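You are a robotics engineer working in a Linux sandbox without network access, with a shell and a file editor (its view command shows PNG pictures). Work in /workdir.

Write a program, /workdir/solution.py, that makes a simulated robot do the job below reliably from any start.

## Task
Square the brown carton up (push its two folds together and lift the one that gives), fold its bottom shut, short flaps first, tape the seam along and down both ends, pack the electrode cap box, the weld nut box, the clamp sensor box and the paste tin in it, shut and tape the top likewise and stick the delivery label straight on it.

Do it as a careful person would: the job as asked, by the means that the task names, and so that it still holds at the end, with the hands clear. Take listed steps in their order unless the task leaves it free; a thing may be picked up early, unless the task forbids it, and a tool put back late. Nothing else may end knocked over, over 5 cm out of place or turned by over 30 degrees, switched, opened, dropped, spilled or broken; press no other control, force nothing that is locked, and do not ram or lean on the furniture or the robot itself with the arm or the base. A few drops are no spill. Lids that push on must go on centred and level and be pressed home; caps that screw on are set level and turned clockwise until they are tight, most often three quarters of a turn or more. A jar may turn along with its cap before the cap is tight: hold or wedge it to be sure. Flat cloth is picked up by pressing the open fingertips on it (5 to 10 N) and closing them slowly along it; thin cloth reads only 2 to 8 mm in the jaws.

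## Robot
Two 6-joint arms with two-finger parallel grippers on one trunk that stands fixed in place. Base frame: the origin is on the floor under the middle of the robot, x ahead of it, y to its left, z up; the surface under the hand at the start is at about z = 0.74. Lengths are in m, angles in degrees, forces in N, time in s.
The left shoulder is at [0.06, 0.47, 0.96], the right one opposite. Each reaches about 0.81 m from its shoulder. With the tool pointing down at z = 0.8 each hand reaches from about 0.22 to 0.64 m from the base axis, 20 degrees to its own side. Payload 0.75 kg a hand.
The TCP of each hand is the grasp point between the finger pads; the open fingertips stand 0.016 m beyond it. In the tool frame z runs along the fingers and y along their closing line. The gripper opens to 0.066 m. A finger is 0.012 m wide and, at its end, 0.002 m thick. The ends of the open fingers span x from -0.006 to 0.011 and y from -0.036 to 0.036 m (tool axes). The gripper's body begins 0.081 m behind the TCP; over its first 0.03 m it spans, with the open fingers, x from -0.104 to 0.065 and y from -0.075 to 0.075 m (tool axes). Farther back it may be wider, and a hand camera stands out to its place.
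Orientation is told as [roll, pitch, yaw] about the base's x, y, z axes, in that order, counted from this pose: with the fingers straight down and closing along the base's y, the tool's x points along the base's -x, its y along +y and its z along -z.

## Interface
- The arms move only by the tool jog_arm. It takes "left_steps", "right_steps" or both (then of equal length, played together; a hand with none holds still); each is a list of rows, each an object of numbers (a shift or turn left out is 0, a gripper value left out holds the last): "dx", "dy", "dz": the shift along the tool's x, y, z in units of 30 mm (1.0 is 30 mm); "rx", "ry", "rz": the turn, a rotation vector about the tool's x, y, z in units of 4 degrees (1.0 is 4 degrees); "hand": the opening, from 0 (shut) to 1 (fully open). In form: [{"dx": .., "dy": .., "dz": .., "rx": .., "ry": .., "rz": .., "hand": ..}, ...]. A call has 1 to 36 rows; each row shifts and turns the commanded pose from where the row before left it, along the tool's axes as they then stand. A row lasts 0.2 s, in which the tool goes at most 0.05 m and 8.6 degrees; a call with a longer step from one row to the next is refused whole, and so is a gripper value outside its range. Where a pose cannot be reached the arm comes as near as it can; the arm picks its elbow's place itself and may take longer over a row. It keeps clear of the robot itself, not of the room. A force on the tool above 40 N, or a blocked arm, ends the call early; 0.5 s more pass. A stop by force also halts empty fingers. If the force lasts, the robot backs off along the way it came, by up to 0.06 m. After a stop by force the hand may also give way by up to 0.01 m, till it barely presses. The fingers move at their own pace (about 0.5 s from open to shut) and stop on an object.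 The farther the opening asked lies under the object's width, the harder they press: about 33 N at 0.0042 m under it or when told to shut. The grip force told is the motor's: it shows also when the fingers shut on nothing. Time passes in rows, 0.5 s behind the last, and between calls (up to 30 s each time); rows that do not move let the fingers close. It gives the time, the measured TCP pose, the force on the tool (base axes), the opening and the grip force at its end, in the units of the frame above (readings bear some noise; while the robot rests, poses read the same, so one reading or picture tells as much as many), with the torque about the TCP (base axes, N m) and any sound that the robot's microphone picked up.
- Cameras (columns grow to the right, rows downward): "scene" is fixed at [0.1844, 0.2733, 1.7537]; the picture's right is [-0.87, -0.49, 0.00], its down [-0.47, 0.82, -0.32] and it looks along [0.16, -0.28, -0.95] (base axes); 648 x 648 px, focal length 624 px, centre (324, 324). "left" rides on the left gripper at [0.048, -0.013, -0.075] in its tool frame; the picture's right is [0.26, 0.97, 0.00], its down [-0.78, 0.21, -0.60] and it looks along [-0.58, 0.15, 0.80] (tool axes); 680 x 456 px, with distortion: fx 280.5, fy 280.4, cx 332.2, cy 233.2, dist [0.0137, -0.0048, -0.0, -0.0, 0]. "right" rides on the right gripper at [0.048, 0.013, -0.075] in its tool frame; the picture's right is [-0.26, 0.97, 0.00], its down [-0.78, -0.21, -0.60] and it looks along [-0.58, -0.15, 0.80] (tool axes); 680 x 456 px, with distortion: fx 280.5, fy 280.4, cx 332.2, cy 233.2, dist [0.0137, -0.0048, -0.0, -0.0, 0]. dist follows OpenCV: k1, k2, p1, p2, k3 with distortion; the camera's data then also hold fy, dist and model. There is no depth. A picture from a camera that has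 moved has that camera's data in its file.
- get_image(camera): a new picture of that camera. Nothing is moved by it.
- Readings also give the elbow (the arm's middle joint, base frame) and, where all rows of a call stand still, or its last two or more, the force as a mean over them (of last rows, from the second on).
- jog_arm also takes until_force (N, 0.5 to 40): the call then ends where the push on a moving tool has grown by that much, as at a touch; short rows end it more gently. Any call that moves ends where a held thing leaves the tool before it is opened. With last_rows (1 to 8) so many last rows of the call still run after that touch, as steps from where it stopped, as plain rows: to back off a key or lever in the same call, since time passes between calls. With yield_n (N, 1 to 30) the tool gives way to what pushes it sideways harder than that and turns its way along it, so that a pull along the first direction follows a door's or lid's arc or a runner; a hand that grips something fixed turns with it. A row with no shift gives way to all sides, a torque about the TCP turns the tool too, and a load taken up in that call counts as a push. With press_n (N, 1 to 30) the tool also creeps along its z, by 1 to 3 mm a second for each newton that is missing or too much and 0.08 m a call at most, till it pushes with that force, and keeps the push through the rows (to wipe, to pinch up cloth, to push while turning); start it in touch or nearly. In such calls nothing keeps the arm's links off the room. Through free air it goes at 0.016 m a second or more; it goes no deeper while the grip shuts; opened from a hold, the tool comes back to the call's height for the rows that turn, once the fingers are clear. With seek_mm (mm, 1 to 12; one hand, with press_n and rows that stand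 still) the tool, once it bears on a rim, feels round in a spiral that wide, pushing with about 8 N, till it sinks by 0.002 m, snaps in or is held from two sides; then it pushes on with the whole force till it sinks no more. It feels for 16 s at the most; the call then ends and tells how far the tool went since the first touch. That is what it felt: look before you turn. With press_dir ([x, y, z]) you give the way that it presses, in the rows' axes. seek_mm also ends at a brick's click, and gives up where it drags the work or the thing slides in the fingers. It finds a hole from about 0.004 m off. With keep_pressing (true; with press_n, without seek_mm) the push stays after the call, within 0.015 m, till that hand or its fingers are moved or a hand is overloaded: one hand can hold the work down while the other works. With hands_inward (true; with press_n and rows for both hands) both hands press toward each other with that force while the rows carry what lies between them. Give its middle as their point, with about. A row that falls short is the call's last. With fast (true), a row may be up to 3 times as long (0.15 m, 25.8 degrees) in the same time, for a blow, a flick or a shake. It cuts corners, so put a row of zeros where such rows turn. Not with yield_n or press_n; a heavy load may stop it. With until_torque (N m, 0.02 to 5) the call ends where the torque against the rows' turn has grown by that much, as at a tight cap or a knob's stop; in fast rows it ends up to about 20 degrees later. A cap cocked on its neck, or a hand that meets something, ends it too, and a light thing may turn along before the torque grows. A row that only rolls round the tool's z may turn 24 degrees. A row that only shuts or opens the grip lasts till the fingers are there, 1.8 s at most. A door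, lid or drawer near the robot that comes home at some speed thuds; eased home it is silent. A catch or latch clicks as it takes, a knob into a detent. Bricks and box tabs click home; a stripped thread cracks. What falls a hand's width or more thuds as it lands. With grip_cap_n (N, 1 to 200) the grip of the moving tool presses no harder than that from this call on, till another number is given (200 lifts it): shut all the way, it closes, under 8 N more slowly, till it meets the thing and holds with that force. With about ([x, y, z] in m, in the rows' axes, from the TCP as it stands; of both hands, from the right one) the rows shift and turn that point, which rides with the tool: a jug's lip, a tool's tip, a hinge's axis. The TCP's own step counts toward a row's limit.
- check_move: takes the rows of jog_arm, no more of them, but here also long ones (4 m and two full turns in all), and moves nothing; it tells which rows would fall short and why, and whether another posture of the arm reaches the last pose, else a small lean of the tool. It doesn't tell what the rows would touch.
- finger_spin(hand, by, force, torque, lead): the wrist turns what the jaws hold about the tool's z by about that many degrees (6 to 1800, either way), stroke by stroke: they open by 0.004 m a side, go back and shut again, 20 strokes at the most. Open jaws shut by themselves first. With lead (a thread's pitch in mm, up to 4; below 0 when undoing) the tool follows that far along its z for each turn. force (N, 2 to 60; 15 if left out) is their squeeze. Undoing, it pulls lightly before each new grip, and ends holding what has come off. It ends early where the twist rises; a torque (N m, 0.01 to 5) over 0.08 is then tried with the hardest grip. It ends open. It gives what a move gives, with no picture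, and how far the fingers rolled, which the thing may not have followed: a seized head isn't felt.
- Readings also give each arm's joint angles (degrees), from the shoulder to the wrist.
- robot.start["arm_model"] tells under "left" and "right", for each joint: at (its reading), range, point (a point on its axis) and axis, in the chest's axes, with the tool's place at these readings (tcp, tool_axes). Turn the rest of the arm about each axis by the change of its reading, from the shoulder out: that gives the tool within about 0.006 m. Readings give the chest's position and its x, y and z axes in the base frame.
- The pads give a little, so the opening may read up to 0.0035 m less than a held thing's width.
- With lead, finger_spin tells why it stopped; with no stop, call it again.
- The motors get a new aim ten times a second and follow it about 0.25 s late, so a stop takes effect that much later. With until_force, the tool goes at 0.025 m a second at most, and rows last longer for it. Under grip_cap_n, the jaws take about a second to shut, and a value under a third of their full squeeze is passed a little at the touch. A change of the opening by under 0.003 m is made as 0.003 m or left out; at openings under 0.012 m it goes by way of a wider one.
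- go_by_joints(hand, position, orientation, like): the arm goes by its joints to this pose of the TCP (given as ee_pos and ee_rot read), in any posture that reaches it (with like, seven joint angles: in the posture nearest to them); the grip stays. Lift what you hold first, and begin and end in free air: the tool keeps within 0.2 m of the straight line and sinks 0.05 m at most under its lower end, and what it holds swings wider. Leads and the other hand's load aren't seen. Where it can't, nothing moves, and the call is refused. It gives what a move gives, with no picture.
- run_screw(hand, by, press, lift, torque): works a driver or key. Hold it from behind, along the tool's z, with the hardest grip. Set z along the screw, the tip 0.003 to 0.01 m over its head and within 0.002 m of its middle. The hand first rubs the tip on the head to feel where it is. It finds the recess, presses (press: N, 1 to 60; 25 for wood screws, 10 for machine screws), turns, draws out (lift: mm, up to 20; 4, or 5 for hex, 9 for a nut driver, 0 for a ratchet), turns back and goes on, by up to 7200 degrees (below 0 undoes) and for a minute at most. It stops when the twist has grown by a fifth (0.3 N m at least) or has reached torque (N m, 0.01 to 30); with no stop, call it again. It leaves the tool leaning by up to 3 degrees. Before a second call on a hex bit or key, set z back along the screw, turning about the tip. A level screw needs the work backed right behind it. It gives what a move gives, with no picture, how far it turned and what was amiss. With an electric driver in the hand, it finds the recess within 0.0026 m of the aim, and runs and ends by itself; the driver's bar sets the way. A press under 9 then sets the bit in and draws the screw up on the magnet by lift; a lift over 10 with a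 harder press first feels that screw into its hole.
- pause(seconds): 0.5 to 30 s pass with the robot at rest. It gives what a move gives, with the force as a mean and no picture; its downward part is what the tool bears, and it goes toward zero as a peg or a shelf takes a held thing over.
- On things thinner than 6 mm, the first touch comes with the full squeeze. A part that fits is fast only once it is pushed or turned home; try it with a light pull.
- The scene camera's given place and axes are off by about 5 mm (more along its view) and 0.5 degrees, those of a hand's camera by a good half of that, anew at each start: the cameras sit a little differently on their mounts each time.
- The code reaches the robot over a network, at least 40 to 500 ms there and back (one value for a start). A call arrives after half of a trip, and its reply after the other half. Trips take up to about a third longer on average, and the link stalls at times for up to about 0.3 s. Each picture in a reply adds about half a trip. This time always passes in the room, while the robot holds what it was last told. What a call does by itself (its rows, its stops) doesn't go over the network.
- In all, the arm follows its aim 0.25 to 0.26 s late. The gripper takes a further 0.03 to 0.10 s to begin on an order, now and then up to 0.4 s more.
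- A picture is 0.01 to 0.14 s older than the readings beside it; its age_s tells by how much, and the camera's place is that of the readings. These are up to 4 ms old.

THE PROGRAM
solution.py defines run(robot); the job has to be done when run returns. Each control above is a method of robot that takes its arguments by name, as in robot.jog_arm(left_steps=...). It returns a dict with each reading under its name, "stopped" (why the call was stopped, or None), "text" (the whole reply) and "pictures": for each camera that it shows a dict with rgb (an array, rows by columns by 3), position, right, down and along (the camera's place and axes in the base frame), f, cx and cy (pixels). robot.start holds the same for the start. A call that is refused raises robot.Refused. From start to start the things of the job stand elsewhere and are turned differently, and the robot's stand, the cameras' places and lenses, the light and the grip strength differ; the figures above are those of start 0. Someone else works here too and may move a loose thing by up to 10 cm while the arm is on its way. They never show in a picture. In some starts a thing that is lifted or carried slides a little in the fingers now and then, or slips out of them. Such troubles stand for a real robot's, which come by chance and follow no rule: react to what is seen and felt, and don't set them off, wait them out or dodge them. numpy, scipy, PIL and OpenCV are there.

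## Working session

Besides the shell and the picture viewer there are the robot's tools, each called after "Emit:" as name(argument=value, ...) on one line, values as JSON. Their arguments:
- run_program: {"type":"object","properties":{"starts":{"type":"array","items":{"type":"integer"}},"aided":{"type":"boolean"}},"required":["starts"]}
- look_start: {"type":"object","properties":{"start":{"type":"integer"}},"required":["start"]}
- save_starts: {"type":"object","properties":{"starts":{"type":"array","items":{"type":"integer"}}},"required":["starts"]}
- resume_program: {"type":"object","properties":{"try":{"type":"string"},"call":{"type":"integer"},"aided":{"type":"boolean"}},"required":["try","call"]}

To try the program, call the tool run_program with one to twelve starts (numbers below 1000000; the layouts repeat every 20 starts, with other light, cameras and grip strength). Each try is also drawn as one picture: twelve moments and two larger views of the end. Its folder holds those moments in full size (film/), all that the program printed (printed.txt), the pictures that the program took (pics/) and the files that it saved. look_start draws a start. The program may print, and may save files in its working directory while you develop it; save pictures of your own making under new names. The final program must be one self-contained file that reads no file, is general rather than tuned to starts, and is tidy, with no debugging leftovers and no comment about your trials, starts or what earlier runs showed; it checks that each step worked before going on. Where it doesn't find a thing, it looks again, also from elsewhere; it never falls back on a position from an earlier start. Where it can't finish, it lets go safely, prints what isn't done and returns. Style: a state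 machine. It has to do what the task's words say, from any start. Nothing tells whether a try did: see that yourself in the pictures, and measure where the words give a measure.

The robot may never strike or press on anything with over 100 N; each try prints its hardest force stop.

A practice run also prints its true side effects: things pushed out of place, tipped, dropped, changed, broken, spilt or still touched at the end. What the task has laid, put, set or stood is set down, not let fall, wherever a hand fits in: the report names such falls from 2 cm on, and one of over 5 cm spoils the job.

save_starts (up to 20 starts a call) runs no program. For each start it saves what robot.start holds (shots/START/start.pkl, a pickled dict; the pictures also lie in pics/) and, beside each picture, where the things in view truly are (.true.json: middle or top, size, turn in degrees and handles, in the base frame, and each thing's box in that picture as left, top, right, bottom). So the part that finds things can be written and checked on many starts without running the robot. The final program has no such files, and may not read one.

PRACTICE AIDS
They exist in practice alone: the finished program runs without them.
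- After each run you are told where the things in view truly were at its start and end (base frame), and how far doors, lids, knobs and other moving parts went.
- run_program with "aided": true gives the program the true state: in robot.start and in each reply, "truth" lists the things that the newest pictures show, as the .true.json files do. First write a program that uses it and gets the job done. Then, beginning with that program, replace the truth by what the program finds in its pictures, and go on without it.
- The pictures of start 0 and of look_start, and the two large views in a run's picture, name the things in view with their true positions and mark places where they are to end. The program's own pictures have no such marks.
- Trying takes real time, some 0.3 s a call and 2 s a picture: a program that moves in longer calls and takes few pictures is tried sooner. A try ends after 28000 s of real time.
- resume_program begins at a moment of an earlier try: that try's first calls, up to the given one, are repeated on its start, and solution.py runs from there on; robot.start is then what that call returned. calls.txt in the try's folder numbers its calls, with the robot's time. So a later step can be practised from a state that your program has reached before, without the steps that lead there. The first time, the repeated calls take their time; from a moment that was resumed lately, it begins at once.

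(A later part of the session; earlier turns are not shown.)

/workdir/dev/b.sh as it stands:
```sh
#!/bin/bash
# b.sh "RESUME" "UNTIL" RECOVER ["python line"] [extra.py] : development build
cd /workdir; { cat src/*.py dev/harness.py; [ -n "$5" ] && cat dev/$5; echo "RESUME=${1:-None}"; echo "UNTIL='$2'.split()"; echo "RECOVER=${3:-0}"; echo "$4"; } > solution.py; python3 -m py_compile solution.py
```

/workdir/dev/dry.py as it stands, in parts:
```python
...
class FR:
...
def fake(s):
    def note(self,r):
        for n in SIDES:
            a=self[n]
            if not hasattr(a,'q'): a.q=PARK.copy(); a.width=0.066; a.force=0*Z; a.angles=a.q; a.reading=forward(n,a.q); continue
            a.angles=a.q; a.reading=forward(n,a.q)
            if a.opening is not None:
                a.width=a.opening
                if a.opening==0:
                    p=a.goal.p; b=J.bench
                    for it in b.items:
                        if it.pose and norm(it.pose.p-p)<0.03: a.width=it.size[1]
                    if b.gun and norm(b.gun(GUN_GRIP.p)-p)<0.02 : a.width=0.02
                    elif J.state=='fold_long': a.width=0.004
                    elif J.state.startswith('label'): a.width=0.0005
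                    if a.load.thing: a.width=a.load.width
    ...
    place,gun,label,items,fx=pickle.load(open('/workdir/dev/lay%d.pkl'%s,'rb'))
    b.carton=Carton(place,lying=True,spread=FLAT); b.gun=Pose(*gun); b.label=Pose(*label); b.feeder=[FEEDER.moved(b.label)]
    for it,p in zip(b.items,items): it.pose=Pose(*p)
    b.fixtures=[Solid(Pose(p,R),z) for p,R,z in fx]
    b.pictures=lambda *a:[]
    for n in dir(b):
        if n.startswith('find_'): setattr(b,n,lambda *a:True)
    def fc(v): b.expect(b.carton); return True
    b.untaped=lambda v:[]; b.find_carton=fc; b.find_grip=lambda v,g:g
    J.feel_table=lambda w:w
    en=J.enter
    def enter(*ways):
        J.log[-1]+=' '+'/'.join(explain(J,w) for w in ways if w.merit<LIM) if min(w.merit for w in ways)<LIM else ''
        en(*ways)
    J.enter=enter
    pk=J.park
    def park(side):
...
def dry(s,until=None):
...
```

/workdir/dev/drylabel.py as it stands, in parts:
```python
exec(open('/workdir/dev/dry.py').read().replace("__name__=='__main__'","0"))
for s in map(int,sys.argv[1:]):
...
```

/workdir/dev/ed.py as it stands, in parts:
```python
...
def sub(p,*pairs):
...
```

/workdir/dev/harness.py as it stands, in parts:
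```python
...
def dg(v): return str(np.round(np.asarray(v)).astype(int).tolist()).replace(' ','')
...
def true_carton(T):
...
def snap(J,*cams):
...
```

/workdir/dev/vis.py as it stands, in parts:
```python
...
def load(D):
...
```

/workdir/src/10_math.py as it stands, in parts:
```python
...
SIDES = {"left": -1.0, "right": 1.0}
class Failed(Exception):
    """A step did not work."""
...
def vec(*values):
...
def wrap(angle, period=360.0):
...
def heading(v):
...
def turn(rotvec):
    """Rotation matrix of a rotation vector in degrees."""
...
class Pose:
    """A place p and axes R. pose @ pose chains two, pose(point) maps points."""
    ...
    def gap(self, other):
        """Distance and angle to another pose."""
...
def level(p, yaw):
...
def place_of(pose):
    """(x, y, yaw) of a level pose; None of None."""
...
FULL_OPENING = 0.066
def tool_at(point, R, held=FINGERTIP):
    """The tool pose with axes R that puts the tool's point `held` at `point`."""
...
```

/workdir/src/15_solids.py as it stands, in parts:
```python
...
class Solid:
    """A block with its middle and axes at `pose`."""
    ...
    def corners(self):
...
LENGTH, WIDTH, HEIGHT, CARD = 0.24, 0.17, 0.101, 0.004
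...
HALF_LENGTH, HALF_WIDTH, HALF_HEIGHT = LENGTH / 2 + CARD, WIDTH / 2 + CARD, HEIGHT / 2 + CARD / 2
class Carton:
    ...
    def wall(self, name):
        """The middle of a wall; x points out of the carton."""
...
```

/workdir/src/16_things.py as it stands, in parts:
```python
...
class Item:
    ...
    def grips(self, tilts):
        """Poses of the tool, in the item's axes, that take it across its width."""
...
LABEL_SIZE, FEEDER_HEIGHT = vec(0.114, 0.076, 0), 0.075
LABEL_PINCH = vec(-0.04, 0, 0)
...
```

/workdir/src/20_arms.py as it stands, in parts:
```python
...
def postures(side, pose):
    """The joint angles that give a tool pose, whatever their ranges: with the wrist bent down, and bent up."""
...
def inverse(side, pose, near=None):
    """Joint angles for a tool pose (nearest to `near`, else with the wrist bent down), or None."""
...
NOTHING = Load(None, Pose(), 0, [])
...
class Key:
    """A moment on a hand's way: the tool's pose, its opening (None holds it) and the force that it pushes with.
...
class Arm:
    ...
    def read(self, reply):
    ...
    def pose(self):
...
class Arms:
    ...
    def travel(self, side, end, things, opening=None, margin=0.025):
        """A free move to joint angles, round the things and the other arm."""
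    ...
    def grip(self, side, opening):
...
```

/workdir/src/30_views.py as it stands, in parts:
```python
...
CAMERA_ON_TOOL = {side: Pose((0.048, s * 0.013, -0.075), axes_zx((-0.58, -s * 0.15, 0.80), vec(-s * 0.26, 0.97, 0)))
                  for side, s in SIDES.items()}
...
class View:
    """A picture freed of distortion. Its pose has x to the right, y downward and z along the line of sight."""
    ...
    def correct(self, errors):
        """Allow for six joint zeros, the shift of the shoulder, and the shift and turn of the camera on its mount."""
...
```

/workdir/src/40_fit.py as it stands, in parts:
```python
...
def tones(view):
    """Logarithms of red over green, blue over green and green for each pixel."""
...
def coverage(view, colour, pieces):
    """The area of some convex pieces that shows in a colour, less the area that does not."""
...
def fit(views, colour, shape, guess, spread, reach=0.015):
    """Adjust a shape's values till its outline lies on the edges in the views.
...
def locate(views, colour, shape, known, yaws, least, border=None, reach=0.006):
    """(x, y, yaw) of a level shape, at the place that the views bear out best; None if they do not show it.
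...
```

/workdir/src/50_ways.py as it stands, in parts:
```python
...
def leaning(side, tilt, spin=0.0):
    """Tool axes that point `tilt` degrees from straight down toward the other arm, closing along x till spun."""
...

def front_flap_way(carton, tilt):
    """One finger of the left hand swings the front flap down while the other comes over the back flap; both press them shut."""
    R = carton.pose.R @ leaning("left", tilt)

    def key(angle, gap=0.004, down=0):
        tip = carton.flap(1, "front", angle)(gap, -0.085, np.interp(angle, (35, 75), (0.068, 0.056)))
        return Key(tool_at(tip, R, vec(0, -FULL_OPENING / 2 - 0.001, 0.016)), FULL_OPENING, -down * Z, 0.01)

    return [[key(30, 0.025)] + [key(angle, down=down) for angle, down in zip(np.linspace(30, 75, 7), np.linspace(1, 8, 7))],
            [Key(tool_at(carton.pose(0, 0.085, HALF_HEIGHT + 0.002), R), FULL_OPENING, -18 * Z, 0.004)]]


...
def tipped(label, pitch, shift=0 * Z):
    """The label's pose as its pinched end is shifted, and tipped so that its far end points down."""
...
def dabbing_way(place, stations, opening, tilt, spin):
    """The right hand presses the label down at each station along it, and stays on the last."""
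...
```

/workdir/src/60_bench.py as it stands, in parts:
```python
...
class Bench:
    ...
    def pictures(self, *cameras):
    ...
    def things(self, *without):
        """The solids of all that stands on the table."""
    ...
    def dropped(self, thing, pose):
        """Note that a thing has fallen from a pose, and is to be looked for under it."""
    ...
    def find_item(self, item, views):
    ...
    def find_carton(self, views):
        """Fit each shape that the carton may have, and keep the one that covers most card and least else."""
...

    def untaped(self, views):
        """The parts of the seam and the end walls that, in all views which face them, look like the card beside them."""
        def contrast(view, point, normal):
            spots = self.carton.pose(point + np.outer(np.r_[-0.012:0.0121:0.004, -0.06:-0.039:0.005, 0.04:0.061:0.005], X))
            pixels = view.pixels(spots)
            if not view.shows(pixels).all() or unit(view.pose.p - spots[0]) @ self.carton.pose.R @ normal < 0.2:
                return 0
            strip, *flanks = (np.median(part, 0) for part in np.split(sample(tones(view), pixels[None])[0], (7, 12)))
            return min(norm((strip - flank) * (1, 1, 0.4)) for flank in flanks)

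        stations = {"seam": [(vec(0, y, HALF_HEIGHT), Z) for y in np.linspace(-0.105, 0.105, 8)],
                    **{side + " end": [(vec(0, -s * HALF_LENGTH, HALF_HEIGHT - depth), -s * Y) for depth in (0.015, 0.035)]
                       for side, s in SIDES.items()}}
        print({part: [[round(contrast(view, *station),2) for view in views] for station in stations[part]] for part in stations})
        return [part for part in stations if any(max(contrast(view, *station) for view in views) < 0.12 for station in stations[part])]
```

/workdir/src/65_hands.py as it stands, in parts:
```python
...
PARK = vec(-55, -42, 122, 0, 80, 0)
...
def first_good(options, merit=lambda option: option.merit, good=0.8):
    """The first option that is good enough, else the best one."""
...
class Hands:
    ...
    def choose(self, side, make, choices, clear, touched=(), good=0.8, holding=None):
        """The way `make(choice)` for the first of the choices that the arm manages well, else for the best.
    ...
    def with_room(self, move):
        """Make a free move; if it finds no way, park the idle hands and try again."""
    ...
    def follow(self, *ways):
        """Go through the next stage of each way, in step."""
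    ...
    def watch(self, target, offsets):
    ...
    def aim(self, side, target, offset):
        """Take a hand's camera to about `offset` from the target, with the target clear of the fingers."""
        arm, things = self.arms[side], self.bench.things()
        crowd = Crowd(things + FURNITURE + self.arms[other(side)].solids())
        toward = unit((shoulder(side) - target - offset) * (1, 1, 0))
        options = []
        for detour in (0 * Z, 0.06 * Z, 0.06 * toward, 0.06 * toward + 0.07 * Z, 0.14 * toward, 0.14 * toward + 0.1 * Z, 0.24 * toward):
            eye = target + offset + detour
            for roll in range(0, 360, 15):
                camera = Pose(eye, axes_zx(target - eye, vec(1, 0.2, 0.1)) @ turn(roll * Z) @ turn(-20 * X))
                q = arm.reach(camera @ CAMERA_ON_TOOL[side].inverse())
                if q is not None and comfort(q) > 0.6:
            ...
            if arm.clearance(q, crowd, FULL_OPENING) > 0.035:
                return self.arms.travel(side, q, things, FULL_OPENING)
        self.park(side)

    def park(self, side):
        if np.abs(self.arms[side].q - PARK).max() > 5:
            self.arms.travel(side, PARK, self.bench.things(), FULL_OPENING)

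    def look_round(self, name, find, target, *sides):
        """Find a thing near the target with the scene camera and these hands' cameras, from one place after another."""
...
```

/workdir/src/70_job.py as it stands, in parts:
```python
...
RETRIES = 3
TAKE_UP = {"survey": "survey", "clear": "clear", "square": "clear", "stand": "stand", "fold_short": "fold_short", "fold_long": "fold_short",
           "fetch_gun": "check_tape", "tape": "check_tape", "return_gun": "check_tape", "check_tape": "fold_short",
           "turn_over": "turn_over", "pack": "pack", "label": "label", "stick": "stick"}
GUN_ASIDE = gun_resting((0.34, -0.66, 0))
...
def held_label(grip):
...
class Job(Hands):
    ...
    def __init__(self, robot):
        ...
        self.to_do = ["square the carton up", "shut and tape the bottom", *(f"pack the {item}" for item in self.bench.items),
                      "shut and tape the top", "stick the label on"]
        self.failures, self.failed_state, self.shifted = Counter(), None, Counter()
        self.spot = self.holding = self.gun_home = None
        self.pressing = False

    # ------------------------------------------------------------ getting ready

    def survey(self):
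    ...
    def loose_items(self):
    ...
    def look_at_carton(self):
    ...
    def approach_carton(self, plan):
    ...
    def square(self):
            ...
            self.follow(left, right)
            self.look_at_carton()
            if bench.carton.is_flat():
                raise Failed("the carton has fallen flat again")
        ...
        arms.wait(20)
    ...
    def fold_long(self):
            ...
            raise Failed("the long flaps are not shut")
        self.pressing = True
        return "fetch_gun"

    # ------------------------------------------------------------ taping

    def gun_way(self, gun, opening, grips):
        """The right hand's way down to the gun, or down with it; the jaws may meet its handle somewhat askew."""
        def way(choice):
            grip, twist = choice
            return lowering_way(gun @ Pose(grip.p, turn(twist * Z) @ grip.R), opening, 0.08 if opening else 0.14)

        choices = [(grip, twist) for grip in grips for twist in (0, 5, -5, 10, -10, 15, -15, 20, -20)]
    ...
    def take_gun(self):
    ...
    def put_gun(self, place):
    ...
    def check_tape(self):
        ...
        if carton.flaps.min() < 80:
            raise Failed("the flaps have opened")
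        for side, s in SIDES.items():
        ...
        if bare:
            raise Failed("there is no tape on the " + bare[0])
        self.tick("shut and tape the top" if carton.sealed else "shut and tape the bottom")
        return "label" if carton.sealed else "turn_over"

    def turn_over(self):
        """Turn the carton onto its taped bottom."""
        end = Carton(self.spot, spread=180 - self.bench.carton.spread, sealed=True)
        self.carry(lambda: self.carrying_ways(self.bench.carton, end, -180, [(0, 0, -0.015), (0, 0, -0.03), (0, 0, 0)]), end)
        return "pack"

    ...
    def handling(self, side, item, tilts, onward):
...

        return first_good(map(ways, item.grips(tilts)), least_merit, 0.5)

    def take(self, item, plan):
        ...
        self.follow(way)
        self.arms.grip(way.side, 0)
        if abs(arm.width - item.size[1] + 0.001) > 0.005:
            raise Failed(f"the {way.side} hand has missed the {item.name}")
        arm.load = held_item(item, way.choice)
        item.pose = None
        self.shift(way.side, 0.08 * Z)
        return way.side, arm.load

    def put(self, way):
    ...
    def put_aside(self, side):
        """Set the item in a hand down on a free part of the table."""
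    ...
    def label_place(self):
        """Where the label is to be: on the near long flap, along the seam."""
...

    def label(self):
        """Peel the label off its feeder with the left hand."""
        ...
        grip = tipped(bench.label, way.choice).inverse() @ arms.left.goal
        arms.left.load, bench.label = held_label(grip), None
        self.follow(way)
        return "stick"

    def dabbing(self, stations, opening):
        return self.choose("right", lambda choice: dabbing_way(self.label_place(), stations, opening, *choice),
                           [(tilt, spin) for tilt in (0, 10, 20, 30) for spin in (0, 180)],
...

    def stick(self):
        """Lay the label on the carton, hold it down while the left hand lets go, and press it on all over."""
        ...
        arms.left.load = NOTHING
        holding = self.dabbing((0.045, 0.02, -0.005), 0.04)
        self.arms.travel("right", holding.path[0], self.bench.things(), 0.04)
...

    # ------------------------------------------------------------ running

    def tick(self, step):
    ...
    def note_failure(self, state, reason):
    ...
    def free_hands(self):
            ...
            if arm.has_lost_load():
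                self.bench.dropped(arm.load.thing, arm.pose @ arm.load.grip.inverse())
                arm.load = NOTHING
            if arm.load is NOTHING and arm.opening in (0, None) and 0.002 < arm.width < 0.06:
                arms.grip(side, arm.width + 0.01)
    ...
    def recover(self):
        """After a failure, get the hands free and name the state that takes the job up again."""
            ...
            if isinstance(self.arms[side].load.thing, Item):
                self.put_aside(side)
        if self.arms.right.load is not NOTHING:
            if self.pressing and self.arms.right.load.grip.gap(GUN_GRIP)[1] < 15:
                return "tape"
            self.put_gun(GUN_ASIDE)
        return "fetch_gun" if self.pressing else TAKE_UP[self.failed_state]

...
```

View /workdir/v/a.png

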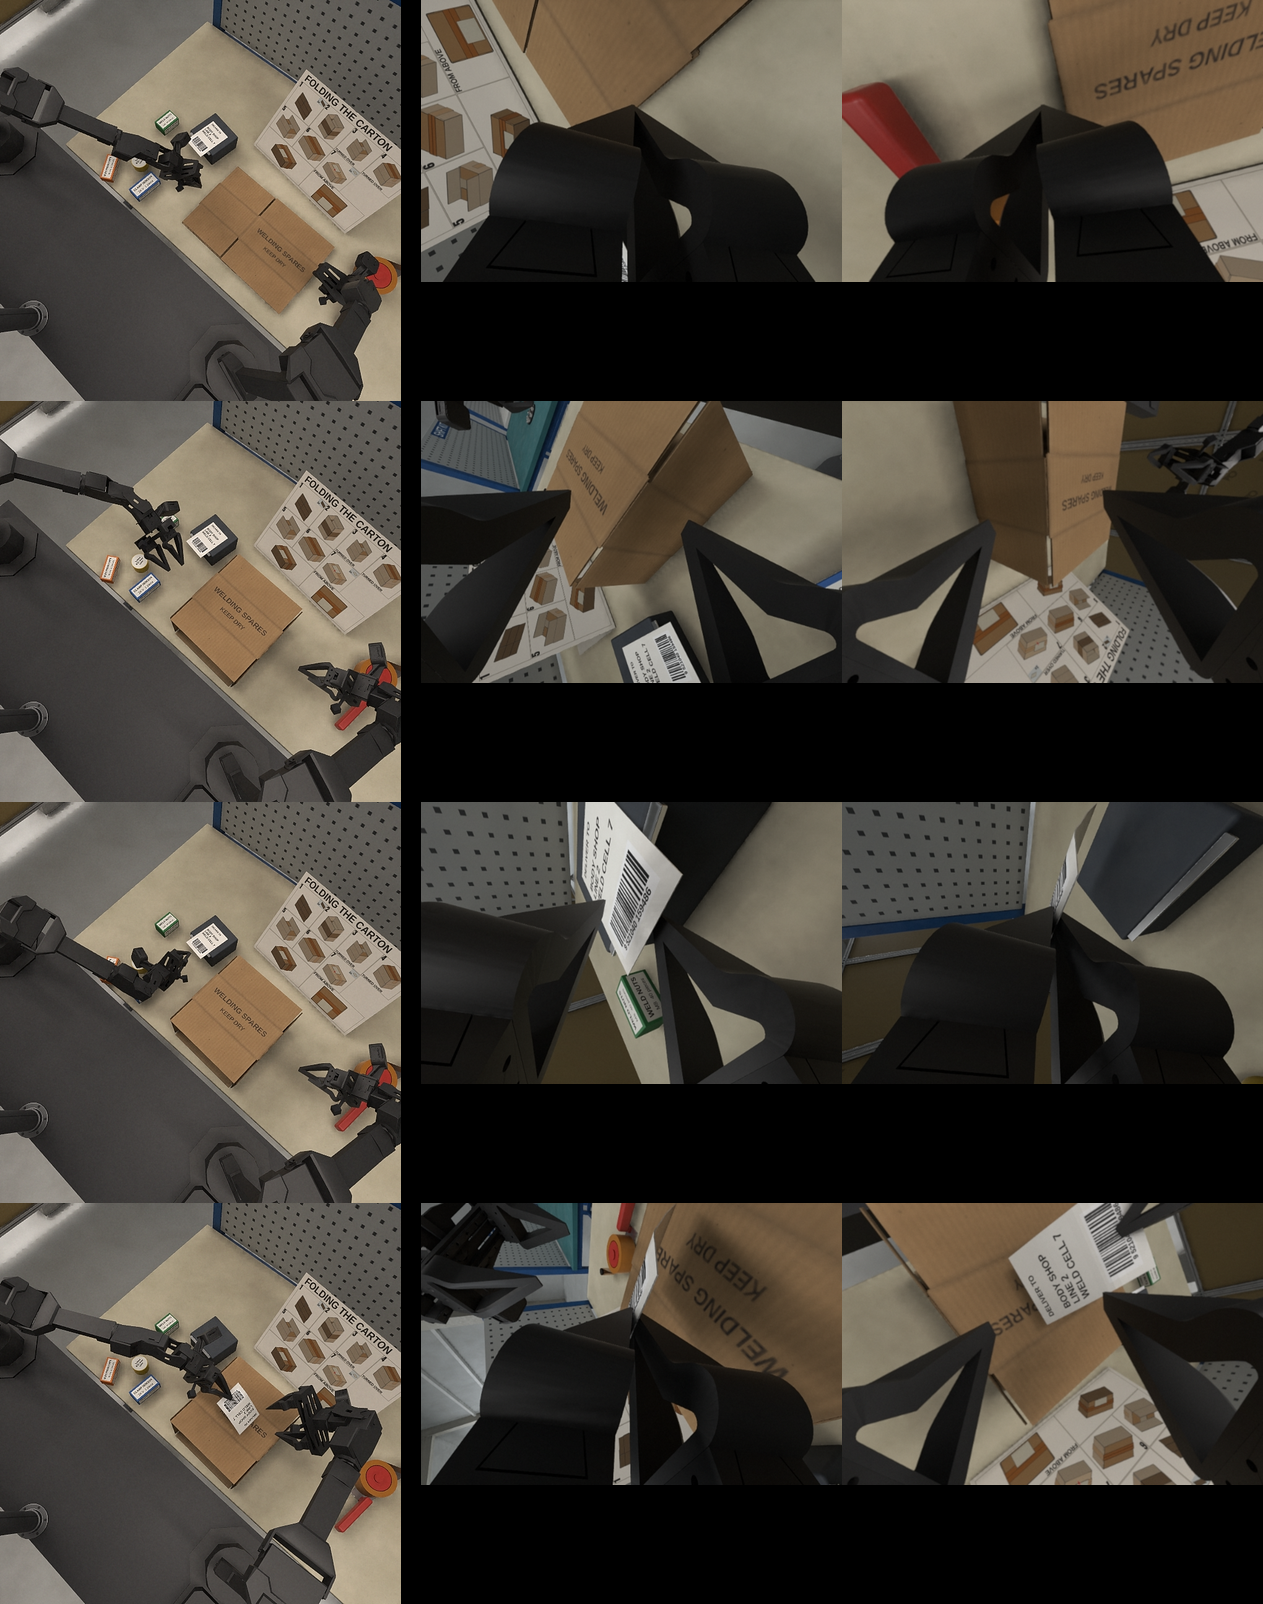

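```bash
cd /workdir; python3 - <<'E'
exec(open('/workdir/dev/ed.py').read())
sub('src/60_bench.py','''    def untaped(self, views):''','''    def find_label_grip(self, views, grip):
        """The left tool's pose in the axes of the label that it holds, which was `grip`; None if the views do not show it."""
        def slid(values):
            return Pose(LABEL_PINCH + (*values[:2], 0), turn(values[2] * Z)) @ Pose(-LABEL_PINCH)

        def pieces(values):
            label = tipped(self.arms.left.pose @ grip.inverse() @ slid(values), values[3]) @ Pose(R=turn(values[4] * X))
            return [Solid(label, LABEL_SIZE).corners()]

        found = [fit(views, "white", pieces, (0, 0, twist, 3, 0), (0.006, 0.006, 8, 8, 3)) for twist in (0, -15, 15, -30, 30)]
        values, shares = max(found, key=lambda option: sum(coverage(view, "white", pieces(option[0])) for view in views))
        print('   label in hand', values, shares)
        return slid(values).inverse() @ grip if shares.max() > 0.6 else None

    def find_stuck_label(self, views, place):
        """The pose of the label that was laid at `place` on the carton, or None."""
        found = locate(views, "white", lambda spot: [Solid(level((*spot[:2], place.p[2]), spot[2]), LABEL_SIZE).corners()],
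                       place_of(place), range(0, 180, 6), 0.6)
        return None if found is None else level((*found[:2], place.p[2]), found[2])

    def untaped(self, views):''')
E
cat > dev/t1.py <<'E'
exec(open('/workdir/dev/off.py').read())
from PIL import Image
import types
m=types.ModuleType('sol'); m.__dict__.update(globals()); sys.modules['sol']=m
def loadview(J,f):
    cam=f[:-4].split('_')[-1]
    j=json.load(open(f[:-4]+'.json')); j['rgb']=np.array(Image.open(f).convert('RGB'))
    v=View(cam,j)
    if cam in SIDES: v.angles=min(postures(cam,v.told@CAMERA_ON_TOOL[cam].inverse()),key=lambda q:-q[4])
    v.correct(J.bench.errors[cam]); v.table=J.bench.tones[cam]
    return v
if __name__=='__main__':
    d='/workdir/runs/094_start12/'
    J,n,st=pickle.load(open(d+'state_85.pkl','rb'))
    vs=[loadview(J,d+'pics/'+f) for f in ('115_scene.png','117_right.png','116_left.png')]
    J.arms.left.angles=vs[2].angles
    g=J.arms.left.load.grip
    for sub_ in (vs[:2],vs[:1],vs[1:2],vs):
        J.bench.find_label_grip(sub_,g)
    g2=Pose(LABEL_PINCH+(0.004,0,0),turn(18*Z))@Pose(-LABEL_PINCH)@g
    r=J.bench.find_label_grip(vs[:2],g2); print(r.gap(g))
    c=J.bench.carton
    pl=level((*c.wall('back').p[:2], c.wall('back').p[2]+CARD/2), c.place[2]-90)
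    vs=[loadview(J,d+'pics/'+f) for f in ('185_scene.png','186_right.png')]
    r=J.bench.find_stuck_label(vs,pl); print(place_of(pl),place_of(r))
E
python3 dev/t1.py
```

```text
   label in hand [-0.0012 -0.0018  0.2051 10.1773 -0.5161] [0.9455 0.8219]
   label in hand [-0.0021 -0.0011  0.3414 10.3012  0.8057] [0.9286]
   label in hand [-0.0003 -0.0021  0.3652 11.2491 -0.8511] [0.9184]
   label in hand [-0.0014 -0.0018  0.2277 10.0736 -0.4899] [0.9464 0.7838 0.3286]
   label in hand [ 0.0033 -0.0022 18.2822 10.0338 -0.3521] [0.9455 0.8014]
(0.002356440837207259, 0.2822150566008138)
[  0.3579  -0.2262 -92.8913] [ 0.3535 -0.2454 87.0387]
```

```bash
cd /workdir; python3 - <<'E'
exec(open('/workdir/dev/ed.py').read())
J='src/70_job.py'
sub('src/50_ways.py','''def front_flap_way(carton, tilt):
    """One finger of the left hand swings the front flap down while the other comes over the back flap; both press them shut."""
    R = carton.pose.R @ leaning("left", tilt)
''','''def holding_way(carton, tilt):
    """The left hand presses both long flaps shut, with a finger on each."""
    return [[Key(tool_at(carton.pose(0, 0.085, HALF_HEIGHT + height), carton.pose.R @ leaning("left", tilt)), FULL_OPENING, -down * Z, 0.004)
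             for height, down in ((0.035, 0), (0.002, 18))]]


def front_flap_way(carton, tilt):
    """One finger of the left hand swings the front flap down while the other comes over the back flap; both press them shut."""
    R = carton.pose.R @ leaning("left", tilt)
''')
sub('src/50_ways.py','''            [Key(tool_at(carton.pose(0, 0.085, HALF_HEIGHT + 0.002), R), FULL_OPENING, -18 * Z, 0.004)]]''','''            holding_way(carton, tilt)[0][1:]]''')
sub(J,'''TAKE_UP = {"survey": "survey", "clear": "clear", "square": "clear", "stand": "stand", "fold_short": "fold_short", "fold_long": "fold_short",
           "fetch_gun": "check_tape", "tape": "check_tape", "return_gun": "check_tape", "check_tape": "fold_short",
           "turn_over": "turn_over", "pack": "pack", "label": "label", "stick": "stick"}''','''TAKE_UP = {"square": "clear", "fold_long": "fold_short", "fetch_gun": "check_tape", "tape": "check_tape", "return_gun": "check_tape",
           "lay_label": "press_label"}''')
sub(J,'''        self.pressing = True
        return "fetch_gun"

''','''        self.pressing = True
        return "fetch_gun"

    def hold_shut(self):
        """Press on the long flaps again, which some tape keeps down already."""
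        bench = self.bench
        self.follow(*self.approach_carton(lambda: [self.choose("left", lambda tilt: holding_way(bench.carton, tilt), (42, 35, 50), bench.things("carton"))]))
        self.pressing = True
        return "fetch_gun"

''')
sub(J,'''            raise Failed("the flaps have opened")''','''            return self.note_failure("fold_short", "the flaps have opened")''')
sub(J,'''            raise Failed("there is no tape on the " + bare[0])''','''            return self.note_failure("hold_shut", "there is no tape on the " + bare[0])''')
sub(J,'''        return "label" if carton.sealed else "turn_over"''','''        return "peel_label" if carton.sealed else "turn_over"''')
sub(J,'''        """Turn the carton onto its taped bottom."""
''','''        """Turn the carton onto its taped bottom."""
        if (self.look_at_carton() if self.bench.doubts else self.bench.carton).sealed:
            return "pack"
''')
sub(J,'''        self.look_at_carton()
        item = min(self.loose_items()''','''        if not self.look_at_carton().sealed:
            return self.note_failure("turn_over", "the carton is not on its bottom")
        item = min(self.loose_items()''')
sub(J,'''        item.pose = None
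        self.tick(f"pack the {item}")
        return "pack"
''','''        self.look_for(item)
        if item.pose:
            raise Failed(f"the {item} is not in the carton")
        return "pack"

    def look_for(self, item):
        """Find an item that has left the hand, and tick it off if it lies in the carton."""
        bench = self.bench
        if not bench.find_item(item, bench.pictures("right")):
            self.watch(item.pose.p, {"right": 0.33 * Z})
            if not bench.find_item(item, bench.pictures("right")):
                self.look_round(item.name, lambda views: bench.find_item(item, views), item.pose.p, "left", "right")
        if bench.carton.sealed and np.all(np.abs(bench.carton.pose.inverse()(item.pose.p)) < (HALF_WIDTH, HALF_LENGTH, HALF_HEIGHT)):
            item.pose = None
            self.tick(f"pack the {item}")
''')
sub(J,'''        return first_good(map(ways, item.grips(tilts)), least_merit, 0.5)''','''        grips = item.grips(tilts)
        first = sum(self.failures.values()) * (3 if item.round else 1) % len(grips)
        return first_good(map(ways, grips[first:] + grips[:first]), least_merit, 0.5)''')
sub(J,'''    def label(self):''','''    def peel_label(self):''')
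sub(J,'''        arms.left.load, bench.label = held_label(grip), None
        self.follow(way)
        return "stick"''','''        arms.left.load = held_label(grip)
        self.follow(way)
        return "lay_label"''')
s=open('/workdir/'+J).read()
a=s.index('    def stick(self):'); b=s.index('    # ------------------------------------------------------------ running')
s=s[:a]+'''    def lay_label(self):
        """See how the label sits in the hand, lay it on the carton, and hold it down while the left hand lets go."""
        arms, bench = self.arms, self.bench
        self.enter(self.laying(arms.left.load.grip))
        self.watch(self.label_place().p, {"right": vec(0, -0.12, 0.2)})
        views = bench.pictures("right")
        grip = bench.find_label_grip(views, arms.left.load.grip)
        arms.left.load = held_label(grip) if grip else NOTHING
        if not grip:
            return self.note_failure("peel_label", "the label is not in the hand")
        if not bench.find_carton(views):
            self.look_round("carton", bench.find_carton, bench.carton.middle.p, "right")
        laying = self.laying(grip)
        self.enter(laying)
        self.follow(laying)
        self.follow(laying)
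        arms.left.load, bench.label = NOTHING, None
        holding = self.dabbing((0.045, 0.02, -0.005), 0.04)
        arms.travel("right", holding.path[0], bench.things(), 0.04)
        for way in (holding, laying, holding):
            self.follow(way)
        return "press_label"

    def find_stuck_label(self):
        """The label's pose on the carton."""
        bench = self.bench
        for offset in (vec(0, -0.12, 0.2), vec(-0.1, -0.05, 0.25), vec(0.03, -0.2, 0.25)):
            self.watch(self.label_place().p, {"right": offset})
            views = bench.pictures("right")
            label = bench.find_carton(views) and bench.find_stuck_label(views, self.label_place())
            if label:
                return label
        raise Failed("the label is not to be seen on the carton")

    def press_label(self):
        """Press the label on all over, and see that it is straight."""
        self.park("left")
        label = self.find_stuck_label()
        for opening in (0, 0.056):
            way = self.dabbing(np.linspace(0.049, -0.049, 8), opening, label)
            self.enter(way)
            self.follow(way)
            self.follow(way)
        slant = wrap(place_of(self.find_stuck_label())[2] - place_of(self.label_place())[2], 180)
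        print('   label slant', slant)
        if abs(slant) < 6:
            self.tick("stick the label on straight")
        return "tidy"

    def tidy(self):
        """See that the tape gun lies where it was, and take the hands away."""
        bench = self.bench
        if self.gun_home:
            self.look_round("tape gun", bench.find_gun, bench.gun(0.05, 0, 0), "right")
            distance, angle = bench.gun.gap(self.gun_home)
            if distance > 0.025 or angle > 12:
                self.take_gun()
                self.put_gun(self.gun_home)
        for side in SIDES:
            self.with_room(lambda: self.park(side))

'''+s[b:]
open('/workdir/'+J,'w').write(s)
sub(J,'''    def dabbing(self, stations, opening):
        return self.choose("right", lambda choice: dabbing_way(self.label_place(), stations, opening, *choice),''','''    def dabbing(self, label, stations, opening):
        return self.choose("right", lambda choice: dabbing_way(label, stations, opening, *choice),''')
sub(J,'self.dabbing((0.045, 0.02, -0.005), 0.04)','self.dabbing(self.label_place(), (0.045, 0.02, -0.005), 0.04)')
sub(J,'self.dabbing(np.linspace(0.049, -0.049, 8), opening, label)','self.dabbing(label, np.linspace(0.049, -0.049, 8), opening)')
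sub(J,'"shut and tape the top", "stick the label on"]','"shut and tape the top", "stick the label on straight"]')
sub('src/60_bench.py','''        return None if found is None else level((*found[:2], place.p[2]), found[2])''','''        return None if found is None else level((*found[:2], place.p[2]), wrap(found[2] - heading(place.R[:, 0]), 180) + heading(place.R[:, 0]))''')
sub(J,'''                self.bench.dropped(arm.load.thing, arm.pose @ arm.load.grip.inverse())
''','''                self.bench.dropped(arm.load.thing, arm.pose @ arm.load.grip.inverse())
                self.fallen += [arm.load.thing] * isinstance(arm.load.thing, Item)
''')
sub(J,'''        self.pressing = False

    # ------------------------------------------------------------ getting ready''','''        self.pressing, self.fallen = False, []

    # ------------------------------------------------------------ getting ready''')
sub(J,'''                self.put_aside(side)
        if self.arms.right.load is not NOTHING:''','''                self.put_aside(side)
        while self.fallen:
            self.look_for(self.fallen.pop())
        if self.arms.left.load.thing == "label":
            return "lay_label"
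        if self.arms.right.load is not NOTHING:''')
sub(J,'''TAKE_UP[self.failed_state]''','''TAKE_UP.get(self.failed_state, self.failed_state)''')
sub(J,'''            self.pressing = False
            self.recover()
''','''            self.pressing = False
            self.recover()
            self.tidy()
''')
H='src/65_hands.py'
sub(H,'''                return self.arms.travel(side, q, things, FULL_OPENING)''','''                return self.arms.travel(side, q, things, FULL_OPENING if arm.load is NOTHING else None)''')
sub(H,'''            self.arms.travel(side, PARK, self.bench.things(), FULL_OPENING)''','''            self.arms.travel(side, PARK, self.bench.things(), FULL_OPENING if self.arms[side].load is NOTHING else None)''')
sub(J,'''        self.arms.grip(way.side, 0)
        if abs(arm.width''','''        self.arms.grip(way.side, 0)
        print('   width %.1f of %.0f'%(1000*arm.width,1000*item.size[1]))
        if abs(arm.width''')
sub('dev/dry.py',"b.find_grip=lambda v,g:g","b.find_grip=b.find_label_grip=b.find_stuck_label=lambda v,g:g")
sub('dev/dry.py',"J.state.startswith('label')","J.state.endswith('label')")
E
LIM=0.45 dev/two.sh dry.py 0 1 | grep -v -E 'slack|width'
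```

```text
   label slant 0.0
0 (0.355, -0.195, 12) 12s rows3815 clear: >cl pack: >el pack: >pa pack: >cl r0.4table@8/9 pack: >we tape: r0.2q[-16,27,159,-29,-95,40]@1/50 r0.2q[-16,27,159,-29,-95,40]@1/50
   label slant 0.0
1 (0.375, -0.195, 16) 11s rows3596 clear: >cl turn_over: r0.4q[-6,34,101,68,107,-79]@15/29 pack: >we pack: >el pack: >pa pack: >cl r0.4table@8/9 peel_label: l0.4feed@3/8 lay_label: l0.3carton@5/10 l0.3carton@5/10
```

```bash
cd /workdir; python3 - <<'E'
exec(open('/workdir/dev/ed.py').read())
sub('src/70_job.py','0.002 < arm.width < 0.06:','arm.width < 0.06:')
E
cat > dev/x2.py <<'E'
def _tr(name):
    f=getattr(Hands,name)
    def g(self,*w):
        f(self,*w)
        if sys._getframe(1).f_code.co_name in ('square','carry','fold_short','fold_long','roll','tape','lay_label','hold_shut'):
            snap(self); print('    #%d %s'%(self.robot.n,name[0]),true_carton(self.robot.truth),dg(self.arms.left.force),dg(self.arms.right.force))
    setattr(Hands,name,g)
_tr('follow'); _tr('shift')
E
dev/b.sh None "" 1 "" x2.py
```

```text
(no output)
```

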